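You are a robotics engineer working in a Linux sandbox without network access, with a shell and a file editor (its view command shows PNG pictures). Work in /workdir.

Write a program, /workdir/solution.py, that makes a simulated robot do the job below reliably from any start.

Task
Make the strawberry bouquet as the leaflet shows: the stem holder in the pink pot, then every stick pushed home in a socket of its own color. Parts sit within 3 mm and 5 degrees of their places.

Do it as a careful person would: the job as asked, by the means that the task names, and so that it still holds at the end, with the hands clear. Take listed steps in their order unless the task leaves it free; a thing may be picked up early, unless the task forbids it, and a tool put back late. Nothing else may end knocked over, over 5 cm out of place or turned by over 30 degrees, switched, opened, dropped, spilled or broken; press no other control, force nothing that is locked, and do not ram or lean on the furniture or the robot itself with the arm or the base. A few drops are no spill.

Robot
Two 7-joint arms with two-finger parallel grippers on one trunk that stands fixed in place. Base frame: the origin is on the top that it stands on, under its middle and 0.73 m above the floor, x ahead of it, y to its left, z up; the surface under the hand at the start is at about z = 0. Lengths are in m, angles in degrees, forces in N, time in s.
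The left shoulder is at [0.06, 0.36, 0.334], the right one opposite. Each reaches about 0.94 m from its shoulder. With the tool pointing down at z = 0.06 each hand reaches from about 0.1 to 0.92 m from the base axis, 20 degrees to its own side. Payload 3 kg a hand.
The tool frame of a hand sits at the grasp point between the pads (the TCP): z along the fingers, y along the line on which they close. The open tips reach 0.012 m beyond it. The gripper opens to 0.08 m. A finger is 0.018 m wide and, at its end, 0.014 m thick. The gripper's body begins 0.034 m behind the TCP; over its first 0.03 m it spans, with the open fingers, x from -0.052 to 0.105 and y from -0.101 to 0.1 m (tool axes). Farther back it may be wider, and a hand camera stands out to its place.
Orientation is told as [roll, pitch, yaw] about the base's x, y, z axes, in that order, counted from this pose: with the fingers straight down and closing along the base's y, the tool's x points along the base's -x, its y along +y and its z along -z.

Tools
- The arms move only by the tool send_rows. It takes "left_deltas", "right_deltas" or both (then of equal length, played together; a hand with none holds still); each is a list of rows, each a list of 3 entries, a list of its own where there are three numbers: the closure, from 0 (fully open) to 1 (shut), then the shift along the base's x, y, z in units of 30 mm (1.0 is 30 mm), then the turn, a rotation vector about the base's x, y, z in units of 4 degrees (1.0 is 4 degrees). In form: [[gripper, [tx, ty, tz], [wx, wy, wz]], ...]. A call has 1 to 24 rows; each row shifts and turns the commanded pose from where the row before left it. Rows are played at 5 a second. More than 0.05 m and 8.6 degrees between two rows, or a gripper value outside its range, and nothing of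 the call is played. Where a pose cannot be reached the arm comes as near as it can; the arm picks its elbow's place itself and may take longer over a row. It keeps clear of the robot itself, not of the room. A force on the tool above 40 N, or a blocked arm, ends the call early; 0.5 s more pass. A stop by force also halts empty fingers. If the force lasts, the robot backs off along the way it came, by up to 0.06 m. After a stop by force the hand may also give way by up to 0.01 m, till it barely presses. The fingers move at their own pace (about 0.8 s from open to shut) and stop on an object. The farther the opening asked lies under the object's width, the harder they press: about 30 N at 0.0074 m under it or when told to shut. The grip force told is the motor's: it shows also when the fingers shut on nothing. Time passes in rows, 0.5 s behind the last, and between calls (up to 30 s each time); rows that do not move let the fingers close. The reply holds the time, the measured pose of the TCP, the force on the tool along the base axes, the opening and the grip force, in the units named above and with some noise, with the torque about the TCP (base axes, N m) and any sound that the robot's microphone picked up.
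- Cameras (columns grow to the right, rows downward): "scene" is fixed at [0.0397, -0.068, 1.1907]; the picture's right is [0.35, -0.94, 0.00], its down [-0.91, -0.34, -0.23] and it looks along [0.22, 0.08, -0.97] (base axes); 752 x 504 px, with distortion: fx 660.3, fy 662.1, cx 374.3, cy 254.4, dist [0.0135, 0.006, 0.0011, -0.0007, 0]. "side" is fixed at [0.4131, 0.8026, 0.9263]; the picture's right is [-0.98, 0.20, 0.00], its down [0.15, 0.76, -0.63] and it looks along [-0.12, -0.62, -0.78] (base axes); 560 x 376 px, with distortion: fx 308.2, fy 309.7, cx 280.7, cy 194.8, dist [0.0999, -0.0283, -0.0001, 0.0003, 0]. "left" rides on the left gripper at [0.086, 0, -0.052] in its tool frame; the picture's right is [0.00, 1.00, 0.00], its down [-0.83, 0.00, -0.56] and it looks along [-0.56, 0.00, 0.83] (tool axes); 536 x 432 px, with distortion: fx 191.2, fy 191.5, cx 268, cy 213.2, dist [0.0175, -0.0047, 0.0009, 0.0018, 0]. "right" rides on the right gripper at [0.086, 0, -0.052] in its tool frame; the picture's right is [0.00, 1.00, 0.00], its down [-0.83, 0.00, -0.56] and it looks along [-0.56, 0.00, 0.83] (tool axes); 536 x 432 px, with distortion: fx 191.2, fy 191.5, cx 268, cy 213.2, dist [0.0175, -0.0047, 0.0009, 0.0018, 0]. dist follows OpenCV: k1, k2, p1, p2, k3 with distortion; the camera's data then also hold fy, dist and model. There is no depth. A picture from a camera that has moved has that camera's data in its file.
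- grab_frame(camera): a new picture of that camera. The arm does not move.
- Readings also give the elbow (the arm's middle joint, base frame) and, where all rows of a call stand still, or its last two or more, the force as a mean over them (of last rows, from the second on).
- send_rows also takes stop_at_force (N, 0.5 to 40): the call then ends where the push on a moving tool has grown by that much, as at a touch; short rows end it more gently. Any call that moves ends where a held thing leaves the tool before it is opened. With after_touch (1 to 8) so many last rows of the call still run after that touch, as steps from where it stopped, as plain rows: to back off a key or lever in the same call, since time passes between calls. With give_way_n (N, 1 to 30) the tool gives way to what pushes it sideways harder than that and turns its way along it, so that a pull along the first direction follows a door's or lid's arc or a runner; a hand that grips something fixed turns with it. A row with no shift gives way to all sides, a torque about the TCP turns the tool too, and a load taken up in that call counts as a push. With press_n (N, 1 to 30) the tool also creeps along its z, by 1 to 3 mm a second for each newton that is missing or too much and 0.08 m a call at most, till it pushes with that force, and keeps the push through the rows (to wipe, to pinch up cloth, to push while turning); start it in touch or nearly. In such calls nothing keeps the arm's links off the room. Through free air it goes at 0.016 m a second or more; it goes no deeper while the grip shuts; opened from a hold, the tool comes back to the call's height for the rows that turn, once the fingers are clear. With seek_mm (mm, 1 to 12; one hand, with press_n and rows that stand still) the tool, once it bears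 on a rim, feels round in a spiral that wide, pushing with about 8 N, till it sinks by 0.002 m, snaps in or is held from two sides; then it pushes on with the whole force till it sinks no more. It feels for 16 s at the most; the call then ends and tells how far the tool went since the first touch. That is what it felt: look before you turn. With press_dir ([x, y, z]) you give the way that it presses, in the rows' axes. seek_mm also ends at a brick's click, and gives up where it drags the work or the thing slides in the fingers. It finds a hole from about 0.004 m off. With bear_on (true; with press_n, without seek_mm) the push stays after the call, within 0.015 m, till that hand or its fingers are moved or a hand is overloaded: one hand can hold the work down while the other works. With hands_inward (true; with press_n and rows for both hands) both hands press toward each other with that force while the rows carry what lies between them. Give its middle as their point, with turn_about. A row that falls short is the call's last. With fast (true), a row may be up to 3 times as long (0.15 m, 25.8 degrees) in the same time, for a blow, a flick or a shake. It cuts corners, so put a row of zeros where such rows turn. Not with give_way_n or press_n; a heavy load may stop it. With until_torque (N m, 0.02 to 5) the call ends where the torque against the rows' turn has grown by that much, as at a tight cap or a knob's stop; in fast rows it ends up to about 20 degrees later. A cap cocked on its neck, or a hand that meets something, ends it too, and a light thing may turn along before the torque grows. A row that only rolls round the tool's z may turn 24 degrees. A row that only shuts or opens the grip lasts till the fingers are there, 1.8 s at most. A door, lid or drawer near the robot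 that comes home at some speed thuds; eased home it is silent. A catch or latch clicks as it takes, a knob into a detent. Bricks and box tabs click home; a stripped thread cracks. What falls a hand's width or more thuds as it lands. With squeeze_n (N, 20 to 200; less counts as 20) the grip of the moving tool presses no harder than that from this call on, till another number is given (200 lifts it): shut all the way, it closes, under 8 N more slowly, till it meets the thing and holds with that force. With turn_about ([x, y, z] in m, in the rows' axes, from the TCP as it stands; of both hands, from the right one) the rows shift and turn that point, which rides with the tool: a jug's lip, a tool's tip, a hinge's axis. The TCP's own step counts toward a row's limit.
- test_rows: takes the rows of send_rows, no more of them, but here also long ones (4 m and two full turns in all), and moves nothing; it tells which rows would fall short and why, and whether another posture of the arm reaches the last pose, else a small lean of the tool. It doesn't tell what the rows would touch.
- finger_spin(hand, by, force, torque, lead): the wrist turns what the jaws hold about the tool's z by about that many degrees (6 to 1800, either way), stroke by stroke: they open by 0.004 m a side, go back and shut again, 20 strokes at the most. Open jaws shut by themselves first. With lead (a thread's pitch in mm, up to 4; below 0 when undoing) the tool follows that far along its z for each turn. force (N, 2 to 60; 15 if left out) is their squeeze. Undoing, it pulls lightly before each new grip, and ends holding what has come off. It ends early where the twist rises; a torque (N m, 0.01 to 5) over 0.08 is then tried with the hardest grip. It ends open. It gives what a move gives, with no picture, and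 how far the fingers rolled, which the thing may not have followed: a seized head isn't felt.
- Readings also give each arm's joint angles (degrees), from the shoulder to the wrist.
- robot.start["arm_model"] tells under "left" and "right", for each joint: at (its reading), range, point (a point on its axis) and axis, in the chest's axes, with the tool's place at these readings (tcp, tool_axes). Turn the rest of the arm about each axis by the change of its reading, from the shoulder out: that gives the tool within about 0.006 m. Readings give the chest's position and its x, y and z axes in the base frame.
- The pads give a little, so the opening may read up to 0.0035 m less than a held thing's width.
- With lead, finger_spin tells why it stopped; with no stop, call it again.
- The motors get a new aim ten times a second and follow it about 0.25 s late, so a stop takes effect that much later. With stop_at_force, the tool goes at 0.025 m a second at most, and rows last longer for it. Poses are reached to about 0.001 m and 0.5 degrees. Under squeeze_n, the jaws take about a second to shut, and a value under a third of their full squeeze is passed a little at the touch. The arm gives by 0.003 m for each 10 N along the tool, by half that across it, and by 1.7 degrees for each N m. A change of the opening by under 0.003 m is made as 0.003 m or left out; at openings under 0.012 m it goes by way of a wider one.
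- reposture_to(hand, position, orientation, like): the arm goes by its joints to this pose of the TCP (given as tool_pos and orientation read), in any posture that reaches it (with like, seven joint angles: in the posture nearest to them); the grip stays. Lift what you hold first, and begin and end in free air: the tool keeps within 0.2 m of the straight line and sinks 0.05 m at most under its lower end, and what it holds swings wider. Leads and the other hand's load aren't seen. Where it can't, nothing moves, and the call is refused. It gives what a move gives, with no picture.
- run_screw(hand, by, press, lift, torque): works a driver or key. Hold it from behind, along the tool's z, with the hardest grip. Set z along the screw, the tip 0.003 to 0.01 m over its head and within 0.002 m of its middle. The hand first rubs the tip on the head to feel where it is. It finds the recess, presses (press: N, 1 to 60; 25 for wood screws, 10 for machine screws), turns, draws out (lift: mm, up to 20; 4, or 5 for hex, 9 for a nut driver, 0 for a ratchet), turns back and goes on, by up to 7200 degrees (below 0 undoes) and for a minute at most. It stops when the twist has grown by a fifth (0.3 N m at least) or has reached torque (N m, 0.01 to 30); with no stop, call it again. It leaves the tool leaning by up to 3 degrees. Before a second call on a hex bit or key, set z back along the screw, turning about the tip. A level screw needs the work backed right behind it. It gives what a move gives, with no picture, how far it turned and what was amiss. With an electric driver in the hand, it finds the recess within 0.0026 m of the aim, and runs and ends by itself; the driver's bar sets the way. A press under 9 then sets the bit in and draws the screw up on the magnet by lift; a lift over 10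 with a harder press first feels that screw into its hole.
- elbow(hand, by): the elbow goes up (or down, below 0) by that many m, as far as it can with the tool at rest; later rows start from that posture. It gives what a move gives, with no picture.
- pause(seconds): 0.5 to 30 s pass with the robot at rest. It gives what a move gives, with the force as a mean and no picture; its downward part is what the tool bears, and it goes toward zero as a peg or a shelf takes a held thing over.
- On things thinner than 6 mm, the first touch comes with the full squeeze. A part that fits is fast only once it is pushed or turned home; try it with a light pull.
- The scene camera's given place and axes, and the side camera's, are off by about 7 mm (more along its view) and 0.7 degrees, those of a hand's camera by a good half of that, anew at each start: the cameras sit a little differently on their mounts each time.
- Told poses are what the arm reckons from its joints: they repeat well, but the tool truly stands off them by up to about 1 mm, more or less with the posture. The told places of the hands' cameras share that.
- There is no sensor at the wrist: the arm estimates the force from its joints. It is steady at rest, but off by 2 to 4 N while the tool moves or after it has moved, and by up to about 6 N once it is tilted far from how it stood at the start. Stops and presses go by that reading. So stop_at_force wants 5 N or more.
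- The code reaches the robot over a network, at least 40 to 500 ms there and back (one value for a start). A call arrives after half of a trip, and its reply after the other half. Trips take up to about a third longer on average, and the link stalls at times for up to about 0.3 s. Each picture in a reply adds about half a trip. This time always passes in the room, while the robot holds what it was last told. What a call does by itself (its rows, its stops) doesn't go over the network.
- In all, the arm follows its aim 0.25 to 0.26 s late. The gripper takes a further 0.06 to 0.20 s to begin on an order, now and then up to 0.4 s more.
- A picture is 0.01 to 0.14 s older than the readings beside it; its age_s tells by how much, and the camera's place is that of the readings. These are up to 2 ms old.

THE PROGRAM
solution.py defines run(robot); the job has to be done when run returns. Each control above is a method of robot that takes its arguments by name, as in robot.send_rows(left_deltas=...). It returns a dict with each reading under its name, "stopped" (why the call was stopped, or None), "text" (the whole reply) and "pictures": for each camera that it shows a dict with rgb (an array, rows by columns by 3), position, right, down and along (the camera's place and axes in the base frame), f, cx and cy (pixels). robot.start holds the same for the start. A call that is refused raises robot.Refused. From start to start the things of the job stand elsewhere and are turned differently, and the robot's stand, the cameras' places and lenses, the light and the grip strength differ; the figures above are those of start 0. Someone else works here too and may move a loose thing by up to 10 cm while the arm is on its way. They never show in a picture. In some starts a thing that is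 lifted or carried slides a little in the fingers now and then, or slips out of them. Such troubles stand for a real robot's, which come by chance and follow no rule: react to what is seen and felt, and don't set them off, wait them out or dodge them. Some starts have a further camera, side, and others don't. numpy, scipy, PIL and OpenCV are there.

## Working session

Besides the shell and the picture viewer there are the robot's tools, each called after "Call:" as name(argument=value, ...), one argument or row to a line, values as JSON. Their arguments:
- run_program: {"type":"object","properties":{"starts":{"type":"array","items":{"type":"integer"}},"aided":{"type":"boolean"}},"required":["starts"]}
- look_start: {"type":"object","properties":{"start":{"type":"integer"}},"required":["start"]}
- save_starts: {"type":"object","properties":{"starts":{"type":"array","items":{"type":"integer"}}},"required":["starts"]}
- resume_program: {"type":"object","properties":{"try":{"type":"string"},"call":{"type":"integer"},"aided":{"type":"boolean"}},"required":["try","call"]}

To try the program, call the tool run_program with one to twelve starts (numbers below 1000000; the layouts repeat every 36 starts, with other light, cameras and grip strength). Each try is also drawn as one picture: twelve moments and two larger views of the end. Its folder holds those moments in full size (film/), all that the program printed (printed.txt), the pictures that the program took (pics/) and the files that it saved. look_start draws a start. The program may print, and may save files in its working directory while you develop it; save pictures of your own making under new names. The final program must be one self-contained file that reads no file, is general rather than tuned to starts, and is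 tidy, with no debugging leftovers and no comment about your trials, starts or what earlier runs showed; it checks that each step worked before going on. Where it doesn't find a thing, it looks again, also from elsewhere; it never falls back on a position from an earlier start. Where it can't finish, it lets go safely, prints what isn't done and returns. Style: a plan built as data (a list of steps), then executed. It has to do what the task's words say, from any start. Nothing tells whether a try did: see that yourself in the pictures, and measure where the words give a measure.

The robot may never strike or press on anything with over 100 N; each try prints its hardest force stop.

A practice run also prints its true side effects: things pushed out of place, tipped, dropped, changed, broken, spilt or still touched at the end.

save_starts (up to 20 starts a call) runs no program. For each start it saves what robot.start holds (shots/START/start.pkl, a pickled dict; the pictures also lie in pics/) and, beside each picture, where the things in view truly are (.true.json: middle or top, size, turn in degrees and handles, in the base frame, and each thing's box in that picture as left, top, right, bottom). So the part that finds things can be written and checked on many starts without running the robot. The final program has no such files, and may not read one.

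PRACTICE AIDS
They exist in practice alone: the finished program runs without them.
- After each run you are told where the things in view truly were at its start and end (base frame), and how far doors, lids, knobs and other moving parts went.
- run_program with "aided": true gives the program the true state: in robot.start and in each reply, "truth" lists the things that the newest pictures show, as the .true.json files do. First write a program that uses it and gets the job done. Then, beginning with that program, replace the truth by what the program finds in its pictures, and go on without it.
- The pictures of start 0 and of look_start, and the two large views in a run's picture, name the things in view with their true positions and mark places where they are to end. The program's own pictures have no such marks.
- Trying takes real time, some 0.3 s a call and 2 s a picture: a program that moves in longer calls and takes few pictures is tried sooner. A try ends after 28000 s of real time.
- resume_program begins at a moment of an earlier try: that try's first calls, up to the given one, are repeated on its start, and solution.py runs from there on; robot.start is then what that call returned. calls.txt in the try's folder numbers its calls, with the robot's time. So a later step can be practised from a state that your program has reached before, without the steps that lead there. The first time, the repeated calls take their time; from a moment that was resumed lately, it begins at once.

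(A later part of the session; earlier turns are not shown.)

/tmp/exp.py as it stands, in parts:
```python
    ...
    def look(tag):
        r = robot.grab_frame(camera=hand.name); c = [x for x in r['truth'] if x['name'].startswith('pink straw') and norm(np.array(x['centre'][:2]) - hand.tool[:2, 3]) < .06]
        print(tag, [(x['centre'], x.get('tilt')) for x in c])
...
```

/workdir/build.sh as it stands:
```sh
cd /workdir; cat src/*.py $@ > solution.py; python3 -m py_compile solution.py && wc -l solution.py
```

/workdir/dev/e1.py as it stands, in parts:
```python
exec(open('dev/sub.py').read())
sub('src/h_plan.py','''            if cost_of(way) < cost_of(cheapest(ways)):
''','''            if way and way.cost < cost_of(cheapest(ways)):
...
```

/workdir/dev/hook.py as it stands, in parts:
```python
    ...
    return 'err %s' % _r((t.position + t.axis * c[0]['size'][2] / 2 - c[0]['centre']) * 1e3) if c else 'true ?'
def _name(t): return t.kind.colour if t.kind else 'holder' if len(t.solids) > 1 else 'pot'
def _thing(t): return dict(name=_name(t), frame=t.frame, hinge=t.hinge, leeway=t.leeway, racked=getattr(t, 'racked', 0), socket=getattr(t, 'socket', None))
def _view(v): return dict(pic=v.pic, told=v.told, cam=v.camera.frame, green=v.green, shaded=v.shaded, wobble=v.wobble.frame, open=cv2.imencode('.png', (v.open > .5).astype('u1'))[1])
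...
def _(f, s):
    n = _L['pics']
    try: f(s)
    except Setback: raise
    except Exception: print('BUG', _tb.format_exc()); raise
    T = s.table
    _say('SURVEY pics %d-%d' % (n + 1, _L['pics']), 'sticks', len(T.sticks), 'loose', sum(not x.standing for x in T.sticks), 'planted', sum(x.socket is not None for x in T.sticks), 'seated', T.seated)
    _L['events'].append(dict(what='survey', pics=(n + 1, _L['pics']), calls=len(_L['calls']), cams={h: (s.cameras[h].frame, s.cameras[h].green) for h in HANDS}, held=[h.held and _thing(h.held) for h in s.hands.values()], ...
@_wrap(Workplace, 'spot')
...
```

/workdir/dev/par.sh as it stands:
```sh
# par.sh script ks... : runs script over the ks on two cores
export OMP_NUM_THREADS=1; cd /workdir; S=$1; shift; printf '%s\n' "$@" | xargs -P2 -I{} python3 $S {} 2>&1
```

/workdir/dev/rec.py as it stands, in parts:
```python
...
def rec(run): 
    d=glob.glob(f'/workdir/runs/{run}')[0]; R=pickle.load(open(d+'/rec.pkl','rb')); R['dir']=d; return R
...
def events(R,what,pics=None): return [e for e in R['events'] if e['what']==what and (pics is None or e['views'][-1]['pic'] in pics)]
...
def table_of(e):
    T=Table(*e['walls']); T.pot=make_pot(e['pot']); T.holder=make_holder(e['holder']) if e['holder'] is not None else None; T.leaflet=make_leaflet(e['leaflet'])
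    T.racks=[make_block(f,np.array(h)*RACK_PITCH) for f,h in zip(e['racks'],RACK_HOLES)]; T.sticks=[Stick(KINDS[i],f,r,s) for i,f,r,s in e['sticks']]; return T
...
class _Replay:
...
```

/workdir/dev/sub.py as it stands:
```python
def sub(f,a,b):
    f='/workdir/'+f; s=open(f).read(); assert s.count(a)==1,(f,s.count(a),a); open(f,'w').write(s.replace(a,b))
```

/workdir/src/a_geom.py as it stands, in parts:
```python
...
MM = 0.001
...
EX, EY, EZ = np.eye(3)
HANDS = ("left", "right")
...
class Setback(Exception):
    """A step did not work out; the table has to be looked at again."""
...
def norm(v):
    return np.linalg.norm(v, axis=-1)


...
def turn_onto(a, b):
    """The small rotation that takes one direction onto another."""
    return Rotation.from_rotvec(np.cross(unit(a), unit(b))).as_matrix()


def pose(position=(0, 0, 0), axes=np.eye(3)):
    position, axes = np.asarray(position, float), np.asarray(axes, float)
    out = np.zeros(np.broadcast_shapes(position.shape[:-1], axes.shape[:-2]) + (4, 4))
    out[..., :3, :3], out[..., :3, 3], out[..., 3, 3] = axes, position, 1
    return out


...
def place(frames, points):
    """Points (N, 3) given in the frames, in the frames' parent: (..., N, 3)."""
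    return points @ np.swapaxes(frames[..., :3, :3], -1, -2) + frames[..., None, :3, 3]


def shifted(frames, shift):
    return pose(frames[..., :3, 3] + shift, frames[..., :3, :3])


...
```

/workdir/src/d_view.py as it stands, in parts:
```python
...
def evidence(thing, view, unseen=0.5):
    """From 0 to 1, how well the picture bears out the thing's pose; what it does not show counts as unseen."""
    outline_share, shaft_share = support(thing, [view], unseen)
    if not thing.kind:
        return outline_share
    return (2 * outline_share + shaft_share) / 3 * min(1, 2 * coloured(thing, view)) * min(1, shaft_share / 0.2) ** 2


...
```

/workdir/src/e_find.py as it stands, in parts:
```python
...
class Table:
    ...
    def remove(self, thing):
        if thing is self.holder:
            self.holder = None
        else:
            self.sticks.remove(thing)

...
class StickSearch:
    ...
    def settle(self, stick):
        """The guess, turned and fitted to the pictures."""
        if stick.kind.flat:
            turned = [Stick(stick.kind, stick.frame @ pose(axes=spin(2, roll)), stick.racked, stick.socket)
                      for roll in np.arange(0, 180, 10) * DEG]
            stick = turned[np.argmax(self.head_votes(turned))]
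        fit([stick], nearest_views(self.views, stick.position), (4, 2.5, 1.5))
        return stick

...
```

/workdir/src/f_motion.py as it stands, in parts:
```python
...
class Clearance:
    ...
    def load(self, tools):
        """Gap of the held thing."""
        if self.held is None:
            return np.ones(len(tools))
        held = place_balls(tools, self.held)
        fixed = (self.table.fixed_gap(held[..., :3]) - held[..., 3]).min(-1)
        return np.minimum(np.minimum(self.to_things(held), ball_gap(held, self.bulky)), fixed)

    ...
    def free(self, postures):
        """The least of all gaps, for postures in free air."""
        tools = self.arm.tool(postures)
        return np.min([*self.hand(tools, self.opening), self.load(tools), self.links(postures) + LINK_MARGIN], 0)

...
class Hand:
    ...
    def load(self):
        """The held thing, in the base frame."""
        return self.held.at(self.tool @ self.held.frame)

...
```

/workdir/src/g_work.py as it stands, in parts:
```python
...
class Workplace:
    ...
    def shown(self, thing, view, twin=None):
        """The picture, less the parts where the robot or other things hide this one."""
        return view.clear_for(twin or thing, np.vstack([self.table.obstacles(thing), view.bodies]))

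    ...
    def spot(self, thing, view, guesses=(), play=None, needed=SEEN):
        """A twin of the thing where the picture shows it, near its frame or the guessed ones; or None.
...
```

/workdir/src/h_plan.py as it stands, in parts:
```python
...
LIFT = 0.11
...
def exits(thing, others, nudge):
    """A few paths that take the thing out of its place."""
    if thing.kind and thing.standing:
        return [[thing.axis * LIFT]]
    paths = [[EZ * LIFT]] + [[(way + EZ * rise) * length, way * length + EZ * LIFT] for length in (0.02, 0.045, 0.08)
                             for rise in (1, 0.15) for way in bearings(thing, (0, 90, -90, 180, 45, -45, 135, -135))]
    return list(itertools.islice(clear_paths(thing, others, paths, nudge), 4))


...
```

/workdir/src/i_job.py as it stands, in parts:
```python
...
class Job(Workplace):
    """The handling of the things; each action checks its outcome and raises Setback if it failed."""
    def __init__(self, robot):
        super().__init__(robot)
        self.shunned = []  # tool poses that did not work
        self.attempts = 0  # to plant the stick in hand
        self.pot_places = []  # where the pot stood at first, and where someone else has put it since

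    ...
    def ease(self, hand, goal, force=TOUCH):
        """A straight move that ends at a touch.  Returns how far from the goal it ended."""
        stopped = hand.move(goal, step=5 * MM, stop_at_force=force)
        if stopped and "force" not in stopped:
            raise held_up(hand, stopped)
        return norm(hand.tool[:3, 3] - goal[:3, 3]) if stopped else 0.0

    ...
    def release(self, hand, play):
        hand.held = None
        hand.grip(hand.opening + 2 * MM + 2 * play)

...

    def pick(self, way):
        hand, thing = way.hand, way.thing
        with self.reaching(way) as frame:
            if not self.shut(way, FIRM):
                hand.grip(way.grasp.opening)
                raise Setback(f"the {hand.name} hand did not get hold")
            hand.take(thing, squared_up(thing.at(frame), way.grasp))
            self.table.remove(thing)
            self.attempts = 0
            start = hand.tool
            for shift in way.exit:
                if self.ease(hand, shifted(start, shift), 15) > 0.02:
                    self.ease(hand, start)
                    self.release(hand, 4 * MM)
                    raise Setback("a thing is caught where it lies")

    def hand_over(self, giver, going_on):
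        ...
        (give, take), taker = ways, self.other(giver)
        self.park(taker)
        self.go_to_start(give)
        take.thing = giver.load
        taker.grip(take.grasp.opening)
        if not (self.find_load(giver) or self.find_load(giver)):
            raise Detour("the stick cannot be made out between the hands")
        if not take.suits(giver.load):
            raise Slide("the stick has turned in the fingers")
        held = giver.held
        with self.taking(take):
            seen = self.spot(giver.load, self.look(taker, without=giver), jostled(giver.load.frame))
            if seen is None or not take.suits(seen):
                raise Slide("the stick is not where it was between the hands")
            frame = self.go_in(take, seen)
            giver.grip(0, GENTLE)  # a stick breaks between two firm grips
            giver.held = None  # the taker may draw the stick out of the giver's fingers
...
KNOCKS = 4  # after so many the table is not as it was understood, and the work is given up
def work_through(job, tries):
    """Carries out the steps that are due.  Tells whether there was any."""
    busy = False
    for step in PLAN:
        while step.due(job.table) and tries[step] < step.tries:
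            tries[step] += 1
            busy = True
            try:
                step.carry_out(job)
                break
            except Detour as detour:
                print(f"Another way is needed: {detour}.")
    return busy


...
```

```bash
cd /workdir; cat > dev/t_rack.py <<'E'
exec(open('/workdir/dev/rec.py').read())
for run in sys.argv[1:]:
    R=rec(run); P=_Replay(R); W=Job(P); n=0; out=[]; S=events(R,'survey'); C=R['calls']; armed=None
    for i,(c,kw,rep) in enumerate(C):
        s=[e for e in S if e['calls']==i]
        if s:
            W.table=table_of(s[0])
            for h in HANDS: W.cameras[h].frame,W.cameras[h].green=s[0]['cams'][h]
        if c!='grab_frame':
            W.readings=rep
            if c=='send_rows' and kw.get('stop_at_force')==15 and 'press_n' not in kw and 'squeeze_n' in C[i-1][1]:
                h='left' if 'left_deltas' in kw else 'right'; p=np.array(C[i-1][2][h+'_tool_pos'])
                if p[2]>.08:
                    st=min(W.table.sticks,key=lambda s:norm(s.position-p)); rack=min(W.table.racks,key=lambda r:norm(r.position-p))
                    v=last; W.table.sticks.remove(st); e0=W.spot(rack,v,needed=-1); armed=(h,rack,evidence(e0,W.shown(rack,v,e0)))
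            continue
        n+=1; P.n=n
        if not W.table.racks: continue
        nxt=C[i+1:i+5]
        if armed and kw['camera']==armed[0]:
            v=W.look(W.hands[armed[0]]); e=W.spot(armed[1],v,needed=-1); out.append('#%d %.2f/%.2f'%(n,armed[2],evidence(e,W.shown(armed[1],v,e)))); armed=None
        if any(k.get('stop_at_force')==15 for _,k,_ in nxt): last=W.look(W.hands[kw['camera']])
    print(run,' '.join(out))
E
bash dev/par.sh dev/t_rack.py 038_start246 038_start237 038_start233 034_start154
```

```text
038_start246 #29 0.77/0.79 #67 0.80/0.81 #74 0.71/0.67 #79 0.76/0.75 #148 0.85/0.82 #153 0.72/0.80 #158 0.70/0.76 #163 0.79/0.03
038_start237 #19 0.77/0.66 #24 0.70/0.81 #29 0.78/0.74 #34 0.74/0.76 #99 0.84/0.85 #106 0.79/0.75 #135 0.66/0.74 #140 0.78/0.79 #145 0.75/0.79 #150 0.79/0.80 #155 0.85/0.82 #160 0.84/0.77 #167 0.84/0.71
038_start233 #19 0.61/0.75 #24 0.78/0.84 #29 0.76/0.75 #48 0.80/0.76 #81 0.58/0.77 #86 0.70/0.72 #91 0.77/0.79 #96 0.70/0.75 #101 0.82/0.79 #106 0.84/0.85 #111 0.62/0.72 #116 0.80/0.82
034_start154 #34 0.79/0.64 #39 0.77/0.65 #276 0.74/0.80 #281 0.79/0.69 #286 0.82/0.78 #305 0.67/0.75 #317 0.75/0.50 #325 0.82/0.80 #332 0.74/0.80 #337 0.84/0.82
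```

```bash
cd /workdir; grep -n "racked" src/* dev/hook.py | cut -c1-120; grep -n "^class Thing" -A14 src/c_things.py; for f in runs/038_start2{28,32,33,34,37,40,42,43,47}; do echo $f $(grep -h '^[A-Z]' $f/log.txt | sed 's/Another way is needed/D/; s/the stick //; s/ in the fingers//' | cut -c1-60 | sort | uniq -c | tr -s ' ' | tr '\n' ';'); done
```

```text
src/c_things.py:115:    def __init__(self, kind, frame, racked=False, socket=None):
src/c_things.py:116:        self.kind, self.racked, self.socket = kind, racked, socket
src/c_things.py:129:        return self.racked or self.socket is not None
src/e_find.py:212:            turned = [Stick(stick.kind, stick.frame @ pose(axes=spin(2, roll)), stick.racked, stick.so
src/e_find.py:223:            guesses += [Stick(kind, rack.frame @ pose(foot + EZ * kind.length), racked=True)
src/e_find.py:266:        self.take_best(standing, 0.15, lambda stick: not stick.racked and self.table.planted(stick.kin
dev/hook.py:32:def _thing(t): return dict(name=_name(t), frame=t.frame, hinge=t.hinge, leeway=t.leeway, racked=getattr(t
dev/hook.py:55:    _L['events'].append(dict(what='survey', pics=(n + 1, _L['pics']), calls=len(_L['calls']), cams={h: (s
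11:class Thing:
12-    """Something with a pose.  leeway says how far a fit may shift it and turn it about its hinge."""
13-    frame: np.ndarray
14-    leeway: np.ndarray
15-    solids: tuple = ()
16-    filling: np.ndarray = None
17-    kind = shaft = None
18-    hinge = pose()
19-
20-    @property
21-    def position(self):
22-        return self.frame[:3, 3]
23-
24-    @property
25-    def axis(self):
runs/038_start228 2 D: cannot be made out between the hands.; 3 D: has slid.;
runs/038_start232 1 D: cannot be made out between the hands.; 1 D: finds no bottom.; 12 D: has slid.; 2 D: the left hand has no clear way.; 1 Setback: the right hand has lost its load.;
runs/038_start233
runs/038_start234 4 D: has slid.; 1 D: has turned.; 1 Setback: a thing has moved.;
runs/038_start237 4 D: cannot be made out between the hands.; 4 D: has slid.; 1 D: the left hand has no clear way.; 1 Setback: a thing has moved.; 2 Setback: the left hand has lost its load.;
runs/038_start240 1 D: has slid.;
runs/038_start242 3 D: has slid.; 2 D: has turned.; 1 Setback: is not seen standing in its socket.;
runs/038_start243 7 D: has slid.; 2 D: has turned.; 2 D: the right hand was held up (refused: it found no way ther;
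runs/038_start247 2 D: cannot be made out between the hands.; 3 D: has slid.;
```

```bash
cd /workdir; python3 - <<'E'
exec(open('dev/sub.py').read())
sub('src/c_things.py','kind = shaft = None','kind = shaft = rack = None')
sub('src/c_things.py','''racked=False, socket=None):
        self.kind, self.racked, self.socket = kind, racked, socket''','''rack=None, socket=None):
        self.kind, self.rack, self.socket = kind, rack, socket''')
sub('src/c_things.py','return self.racked or self.socket is not None','return bool(self.rack) or self.socket is not None')
sub('src/e_find.py','stick.racked, stick.socket)','stick.rack, stick.socket)')
sub('src/e_find.py','kind.length), racked=True)','kind.length), rack)')
sub('src/e_find.py','not stick.racked and','not stick.rack and')
sub('dev/hook.py',"racked=getattr(t, 'racked', 0)","racked=bool(t.rack)")
sub('dev/hook.py',"x.frame, x.racked, x.socket","x.frame, bool(x.rack), x.socket")
sub('dev/hook.py',"'holder' if len(t.solids) > 1 else 'pot'","'holder' if len(t.solids) > 1 else 'rack' if t.solids[0].colour == 'wood' else 'pot'")
sub('src/h_plan.py','''    if thing.kind and thing.standing:
        return [[thing.axis * LIFT]]''','''    if thing.rack:
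        return [[EZ * LIFT]]''')
sub('src/i_job.py','''    def pick(self, way):
''','''    def lift(self, way):
        """Takes the thing that was just gripped out of its place.  Tells if it came free."""
        hand, rack = way.hand, way.thing.rack
        if rack:  # a leaning stick may bind in its hole, and then takes the rack along
            tip = hand.load.tip
            self.ease(hand, pose(tip, turn_onto(hand.load.axis, EZ)) @ pose(-tip) @ hand.tool, 15)
        start = hand.tool
        if any(self.ease(hand, shifted(start, shift), 15) > 0.02 for shift in way.exit):
            return False
        return not rack or self.spot(rack, self.look(hand)) is not None

    def pick(self, way):
''')
sub('src/i_job.py','''            for shift in way.exit:
                if self.ease(hand, shifted(start, shift), 15) > 0.02:
                    self.ease(hand, start)
                    self.release(hand, 4 * MM)
                    raise Setback("a thing is caught where it lies")
''','''            if not self.lift(way):
                self.knocks += 1
                self.ease(hand, start, 15)
                self.release(hand, 4 * MM)
                raise Setback("a thing is caught in its place")
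''')
E
grep -n "class Solid" -B1 -A6 src/*.py; grep -n "Setback\|finds no bottom" -B7 runs/038_start2{32,37,42}/log.txt | cut -d/ -f2- | cut -c5-170 | sed 's,/log.txt,,'
```

```text
src/c_things.py-3-@dataclass(eq=False)
src/c_things.py:4:class Solid:
src/c_things.py-5-    """A convex part of one colour, given by points that span it."""
src/c_things.py-6-    points: np.ndarray
src/c_things.py-7-    colour: str
src/c_things.py-8-
src/c_things.py-9-
src/c_things.py-10-@dataclass(eq=False)
start232-165-593     touch short 9.2
start232-166-596     stands#77 True ev 0.65 [.71,.52,.86] lean 3.3  
start232-167-596   PICK right pink [.329,.212,.092] set [0,-10,255,0,4,0,8] cost 0.7 exit 1 call 306
start232-168-617     see#78 pink  ev 0.59 [.63,.5,.8] d [-0.3,0.0,1.0] 0deg 
start232-169-623     shut 32.2 of 35.0 grips 0.0 17.4
start232-170-631     hold#79 was 0.51 ev 0.71 [.65,.82,.79] at [1.2,-0.3,3.8] tip [-14.1,0.7,88.1]  dtip [-0.4,0.4,0.9] TIP
start232-171-631   INSERT right 13 cost -0.0 call 319
start232:172:Setback: the right hand has lost its load.

start232-356-1445     see#165 holder  ev 0.46 [] d [0.1,0.0,0.3] 0deg 
start232-357-1445     off [-0.5,-0.2,5.1] ang 0.4
start232-358-1447     touch short 35.0
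start232-359-1449     hold#166 was 0.38 ev 0.26 [.56,.16,.54] dtip [-0.6,2.2,-0.5] 
start232-360-1449     see#166 pot  ev 0.35 [] d [0.2,-0.6,-0.1] 0deg 
start232-361-1449     see#166 holder  ev 0.47 [] d [0.1,0.1,0.3] 0deg 
start232-362-1449     off [-0.4,0.7,5.9] ang 0.5
start232:363:Another way is needed: the stick finds no bottom.

start237-50-186     touch short 5.9
start237-51-191     stands#32 True ev 0.26 [.2,.36,.61] lean 3.2  
start237-52-191   PICK left white [.274,-.353,.12] set [0,0,285,0,4,0,8] cost 1.2 exit 1 call 105
start237-53-200     see#33 white  ev 0.61 [.65,.51,.8] d [-0.2,0.1,-0.1] 0deg 
start237-54-205     shut 31.5 of 35.0 grips 16.0 0.0
start237-55-213     hold#34 was 0.36 ev 0.54 [.4,.83,.8] at [-0.2,0.4,2.6] tip [0.3,-0.8,116.5]  dtip [0.4,-1.4,0.5] TIP
start237-56-213   INSERT left 1 cost 0.1 call 114
start237:57:Setback: the left hand has lost its load.
start237-58-296 SURVEY pics 35-54 sticks 17 loose 5 planted 3 seated True
start237-59-296   PICK right white [.448,-.254,.018] set [65,81,-159,-5,4,0,8] cost 5.1 exit 1 call 180
start237-60-317     see#55 white  ev 0.48 [.28,.88,.5] d [1.9,0.1,-0.4] 0deg 
start237-61-320     see#56 white  ev 0.52 [.36,.83,.5] d [7.4,0.8,2.0] 0deg 
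start237:62:Setback: a thing has moved.

start237-309-1260     shut 2.7 of 4.0 grips 0.0 27.1
start237-310-1277     across#173 pink  ev 0.60 [.68,.46,.84] d [-1.3,0.2,0.1] 2deg eye [-.18,-.14,.0] 
start237-311-1283     see#174 pink  ev 0.69 [.73,.63,.81] d [-0.2,-0.9,-0.1] 1deg 
start237-312-1283   TAKE left pink [.38,-.025,.374] set [0,0,150,0,4,0,8] cost 1.0 exit None call 711
start237-313-1290     shut 31.9 of 35.0 grips 16.3 16.9
start237-314-1301     hold#175 was 0.48 ev 0.67 [.61,.78,.79] at [-0.4,1.0,2.7] tip [2.4,0.6,88.3]  dtip [-0.3,-1.2,0.5] TIP
start237-315-1301   INSERT left 12 cost 0.7 call 720
start237:316:Setback: the left hand has lost its load.

start242-65-326     see#39 holder  ev 0.47 [] d [-0.1,-0.3,0.6] 0deg 
start242-66-329     hold#40 was 0.06 ev 0.21 [.21,.22,.48] dtip [0.4,-0.7,0.0] 
start242-67-329     see#40 pot  ev 0.77 [] d [-1.6,-0.4,0.5] 0deg 
start242-68-329     see#40 holder  ev 0.46 [] d [-0.1,0.2,-0.2] 0deg 
start242-69-329     off [0.9,-1.6,5.7] ang 0.1
start242-70-334     touch short 5.8
start242-71-339     stands#41 False ev 0.22 [.28,.19,.52] lean 1.3  
start242:72:Setback: the stick is not seen standing in its socket.
```

```bash
cd /workdir; cat src/a_geom.py | sed -n 1,42p; cat src/b_arm.py | sed -n 1,36p; sed -n 24,112p src/c_things.py
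```

```text
"""Builds the strawberry bouquet: the stem holder into the pot, then every stick into its socket.

The hand cameras survey the table and a model of it is kept up to date.  For each stick a short
list of steps (pick, hand over, insert) is planned against that model and then carried out; every
step is checked by sight or by feel, and a step that fails leads to a new look and a new plan.
"""
import copy
import itertools
from contextlib import contextmanager, suppress
from dataclasses import dataclass, replace
from functools import cache, cached_property

import cv2
import numpy as np
from scipy import ndimage
from scipy.spatial import cKDTree
from scipy.spatial.transform import Rotation

MM = 0.001
DEG = np.pi / 180
EX, EY, EZ = np.eye(3)
HANDS = ("left", "right")
OTHER = {"left": "right", "right": "left"}
RANDOM = np.random.default_rng(0)


class Setback(Exception):
    """A step did not work out; the table has to be looked at again."""


class Detour(Setback):
    """A way did not work out, but the table is as it was; another way can be tried at once."""


class Slide(Detour):
    """The load has shifted in the fingers; the way itself was sound."""


# ---------------------------------------------------------------------------- geometry
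# Poses are 4 x 4 matrices; most helpers take whole stacks of them.

def norm(v):
# ---------------------------------------------------------------------------- the arms

TOOL_DOWN = np.diag([-1.0, 1.0, -1.0])
FULL_OPENING = 80 * MM
JOINT_OFFSETS = np.array([[0, 0, 0], [0, 0, 0], [0, 0, 0], [82.5, 0, 316], [-82.5, 0, 384],
                          [0, 0, 0], [-88, 0, 107], [0, 0, 100]]) * MM
# Balls (link, x, y, z, radius) that wrap the links of the right arm; the left is its mirror image.
LINK_BALLS = np.array([
    [0, 0, 0, -165, 62], [0, 0, -10, -110, 64], [0, 0, -35, -55, 64], [0, 0, -68, 0, 64],
    [1, 0, 20, 0, 64], [1, 0, 68, 0, 64], [1, 0, 35, 55, 64], [1, 0, 10, 110, 62], [1, 0, 0, 165, 60],
    [2, 0, 0, 220, 60], [2, 30, 15, 270, 62], [2, 82, 55, 316, 60],
    [3, 0, -55, 0, 60], [3, 0, 0, 0, 58], [3, -45, -20, 45, 62], [3, -82, 0, 95, 60],
    [4, 0, 0, -235, 58], [4, 0, 25, -185, 52], [4, 0, 60, -140, 42], [4, 0, 82, -95, 40],
    [4, 0, 88, -50, 44], [4, 0, 78, 0, 52], [4, 0, 30, 0, 56],
    [5, 0, -5, 0, 54], [5, -45, 0, -15, 54], [5, -88, 0, -35, 50], [5, -88, 0, 0, 50], [5, -88, 0, 35, 48]])
LINK_OF_BALL = LINK_BALLS[:, 0]
FOOT_BALLS = np.array([[0, 0, 20, 74], [0, 0, 85, 74], [-20, 60, 0, 44], [-20, -60, 0, 44], [-85, 0, 40, 105]]) * MM
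# Boxes of the gripper in the tool frame, mirrored in y: body, collar, block, camera, stalk, wrist.
BODY_BOXES = np.array([
    [-21, 21, -103, 103, -125, -34], [-30, 30, -40, 40, -115, -70], [-53, -20, -19, 19, -87, -45],
    [74, 112, -15, 15, -86, -51], [20, 80, -6, 6, -103, -70], [-45, 45, -45, 45, -165, -111],
    [-26, 26, -95, 95, -163, -118]]) * MM
# Boxes of a finger, with y counted from its pad.
FINGER_BOXES = np.array([[-9, 9, 0, 14, -6, 12], [-10, 10, 1, 20, -18, -6], [-11, 11, 4, 27, -36, -18]]) * MM
BODY_CORNERS, FINGER_CORNERS = (np.vstack([grid(box[:2], box[2:4], box[4:]) for box in boxes])
                                for boxes in (BODY_BOXES, FINGER_BOXES))
BODY_BALLS = np.vstack([
    balls(grid([0], span(-84, 84, 28), [-54, -80, -106]), 25), balls([[-35, 0, -58], [-35, 0, -76]], 25),
    balls([94, 0, -68], 23), balls([[35, 0, -95], [50, 0, -88], [65, 0, -81]], 10),
    balls([0, 0, -138], 52), balls([[0, -68, -140], [0, 68, -140]], 30)]) * MM
FINGER_BALLS = np.array([[0, 7, 4, 11], [0, 10, -8, 11], [0, 16, -20, 12], [0, 17, -30, 12]]) * MM
LEAN_BACK = -45 * DEG  # with the upper arm farther back, the robot may pick another posture than the one asked for
# The camera's frame (right, down, along) in the tool frame, as built.
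CAMERA_MOUNT = pose([0.0863, 0, -0.052], spin(1, -34 * DEG) @ spin(2, 90 * DEG))


    @property
    def axis(self):
        return self.frame[:3, 2]

    def balls(self):
        return place_balls(self.frame, self.filling)

    def at(self, frame):
        twin = copy.copy(self)
        twin.frame = frame
        return twin

    def loosened(self, leeway):
        """A twin with this leeway along and about the base's axes."""
        twin = copy.copy(self)
        twin.hinge, twin.leeway = pose(axes=self.frame[:3, :3].T), leeway
        return twin


def leeway(shift_mm, turn_deg):
    return np.concatenate([np.broadcast_to(shift_mm, 3) * MM, np.broadcast_to(turn_deg, 3) * DEG])


def rings(profile, count=24):
    """Points of a body of revolution, from its (radius, height) pairs."""
    around = heading(np.arange(count) * 2 * np.pi / count)
    return np.vstack([around * radius + EZ * height for radius, height in profile])


def ring_of_balls(radius, height, size):
    return balls(rings([(radius, height)], max(1, int(2 * np.pi * radius / (0.8 * size)))), size)


SLIDING = leeway([8, 8, 0.01], [0.01, 0.01, 6])
SHAFT_RADIUS = 2 * MM
SOCKET_DEPTH, SOCKET_PLAY = 27 * MM, 3 * DEG
HOLDER_SEAT = 50 * MM
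HOLDER_RADIUS, HOLDER_TOP = 54 * MM, 8 * MM
POT_RIM = (66.7 * MM, 76 * MM)
RACK_HEIGHT = 30 * MM
RACK_HOLES = ((2, 4), (3, 3))
RACK_PITCH, RACK_FLOOR = 60 * MM, 6 * MM
LEAFLET_WIDTH, LEAFLET_FOOT, LEAFLET_TOP = 0.422, np.array([0, 0, 0.0046]), np.array([0.1417, 0, 0.25])

BERRY = rings(np.array([(3.6, 27.7), (8.7, 23.5), (13.2, 15.6), (16.3, 7.3), (17.5, 0.5), (16.6, -7.4), (14.8, -10),
                        (7, -13.7)]) * MM)
BERRY_FILLING = np.array([[0, 0, 2, 17], [0, 0, 11, 14.3], [0, 0, 20, 9], [0, 0, -13, 10], [8, 0, -3, 9], [-8, 0, -3, 9],
                          [0, 8, -3, 9], [0, -8, -3, 9]]) * MM
HEART = np.array([[side * x, y, z] for x, z in [(0, -16), (15.4, -0.3), (17.6, 5.5), (16.4, 10.3), (12.2, 13.7)]
                  for side in (-1, 1) for y in (-5.7, 5.7)]) * MM
HEART_FILLING = balls(np.array([[x, 0, z] for x, z in [(-11.5, 7), (-6, 7.5), (0, 5), (6, 7.5), (11.5, 7), (-10, 2),
                                                       (10, 2), (-5, -3), (5, -3), (0, -9)]]) * MM, 7 * MM)


@dataclass(eq=False)
class Kind:
    """A kind of stick, with the ring of sockets that takes it."""
    name: str
    count: int
    length: float  # from the middle of the head to the tip
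    colour: str
    socket_colour: str
    ring: float  # radius on which the sockets' mouths lie
    height: float
    lean: float
    first_azimuth: float
    tube: float  # outer radius of a socket
    flat: bool = False

    @property
    def thickness(self):
        return 12 * MM if self.flat else 34 * MM

    def mouths(self):
        """Frames of the sockets' mouths on the holder: z points out of the socket, y away from the middle."""
        azimuths = self.first_azimuth + np.arange(self.count) * 2 * np.pi / self.count
        return pose(heading(azimuths) * self.ring + EZ * self.height,
                    spin(2, azimuths - np.pi / 2) @ spin(0, -self.lean))


# In the order of the leaflet.
KINDS = (Kind("gold strawberry", 1, 114.2 * MM, "gold", "gold", 0, 55 * MM, 0, 0, 8.3 * MM),
         Kind("white strawberry", 4, 114 * MM, "white", "white", 25.8 * MM, 32.5 * MM, 16.7 * DEG, 45 * DEG, 6.1 * MM),
         Kind("chocolate heart", 4, 142 * MM, "red", "red", 36.4 * MM, 31.2 * MM, 22 * DEG, 0, 5 * MM, flat=True),
         Kind("pink strawberry", 8, 85.7 * MM, "pink", "rose", 50.5 * MM, 30.1 * MM, 32.3 * DEG, 22.5 * DEG, 5.5 * MM))
SOCKETS = [(kind, mouth) for kind in KINDS for mouth in kind.mouths()]


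class Stick(Thing):
```

```bash
cd /workdir; bash build.sh; python3 - <<'E'
import ast,re,collections
src=open('solution.py').read(); t=ast.parse(src)
words=collections.Counter(re.findall(r'[A-Za-z_]\w*',src))
names=set()
for n in ast.walk(t):
    if isinstance(n,(ast.FunctionDef,ast.ClassDef)): names.add(n.name)
    if isinstance(n,ast.Name) and isinstance(n.ctx,ast.Store): names.add(n.id)
    if isinstance(n,ast.Attribute) and isinstance(n.ctx,ast.Store): names.add(n.attr)
    if isinstance(n,ast.alias): names.add(n.asname or n.name)
    if isinstance(n,ast.arg): names.add(n.arg)
print('used once:',[n for n in names if words[n]<2])
# unused params / locals
for f in ast.walk(t):
    if isinstance(f,ast.FunctionDef):
        loads={n.id for n in ast.walk(f) if isinstance(n,ast.Name) and isinstance(n.ctx,ast.Load)}
        st={n.id for n in ast.walk(f) if isinstance(n,ast.Name) and isinstance(n.ctx,ast.Store)}|{a.arg for a in f.args.args}
        u=[x for x in st-loads if x not in('_','self')]
        if u: print(f.name,u)
print('long lines',sum(len(l)>130 for l in src.splitlines()),max(map(len,src.splitlines())))
E
```

```text
2638 solution.py
used once: ['__add__', '__getitem__']
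anyhow ['hand', 'grasps']
for_laying_down ['hand']
long lines 8 135
```

```bash
cd /workdir; bash build.sh dev/hook.py
```

```text
2779 solution.py
```

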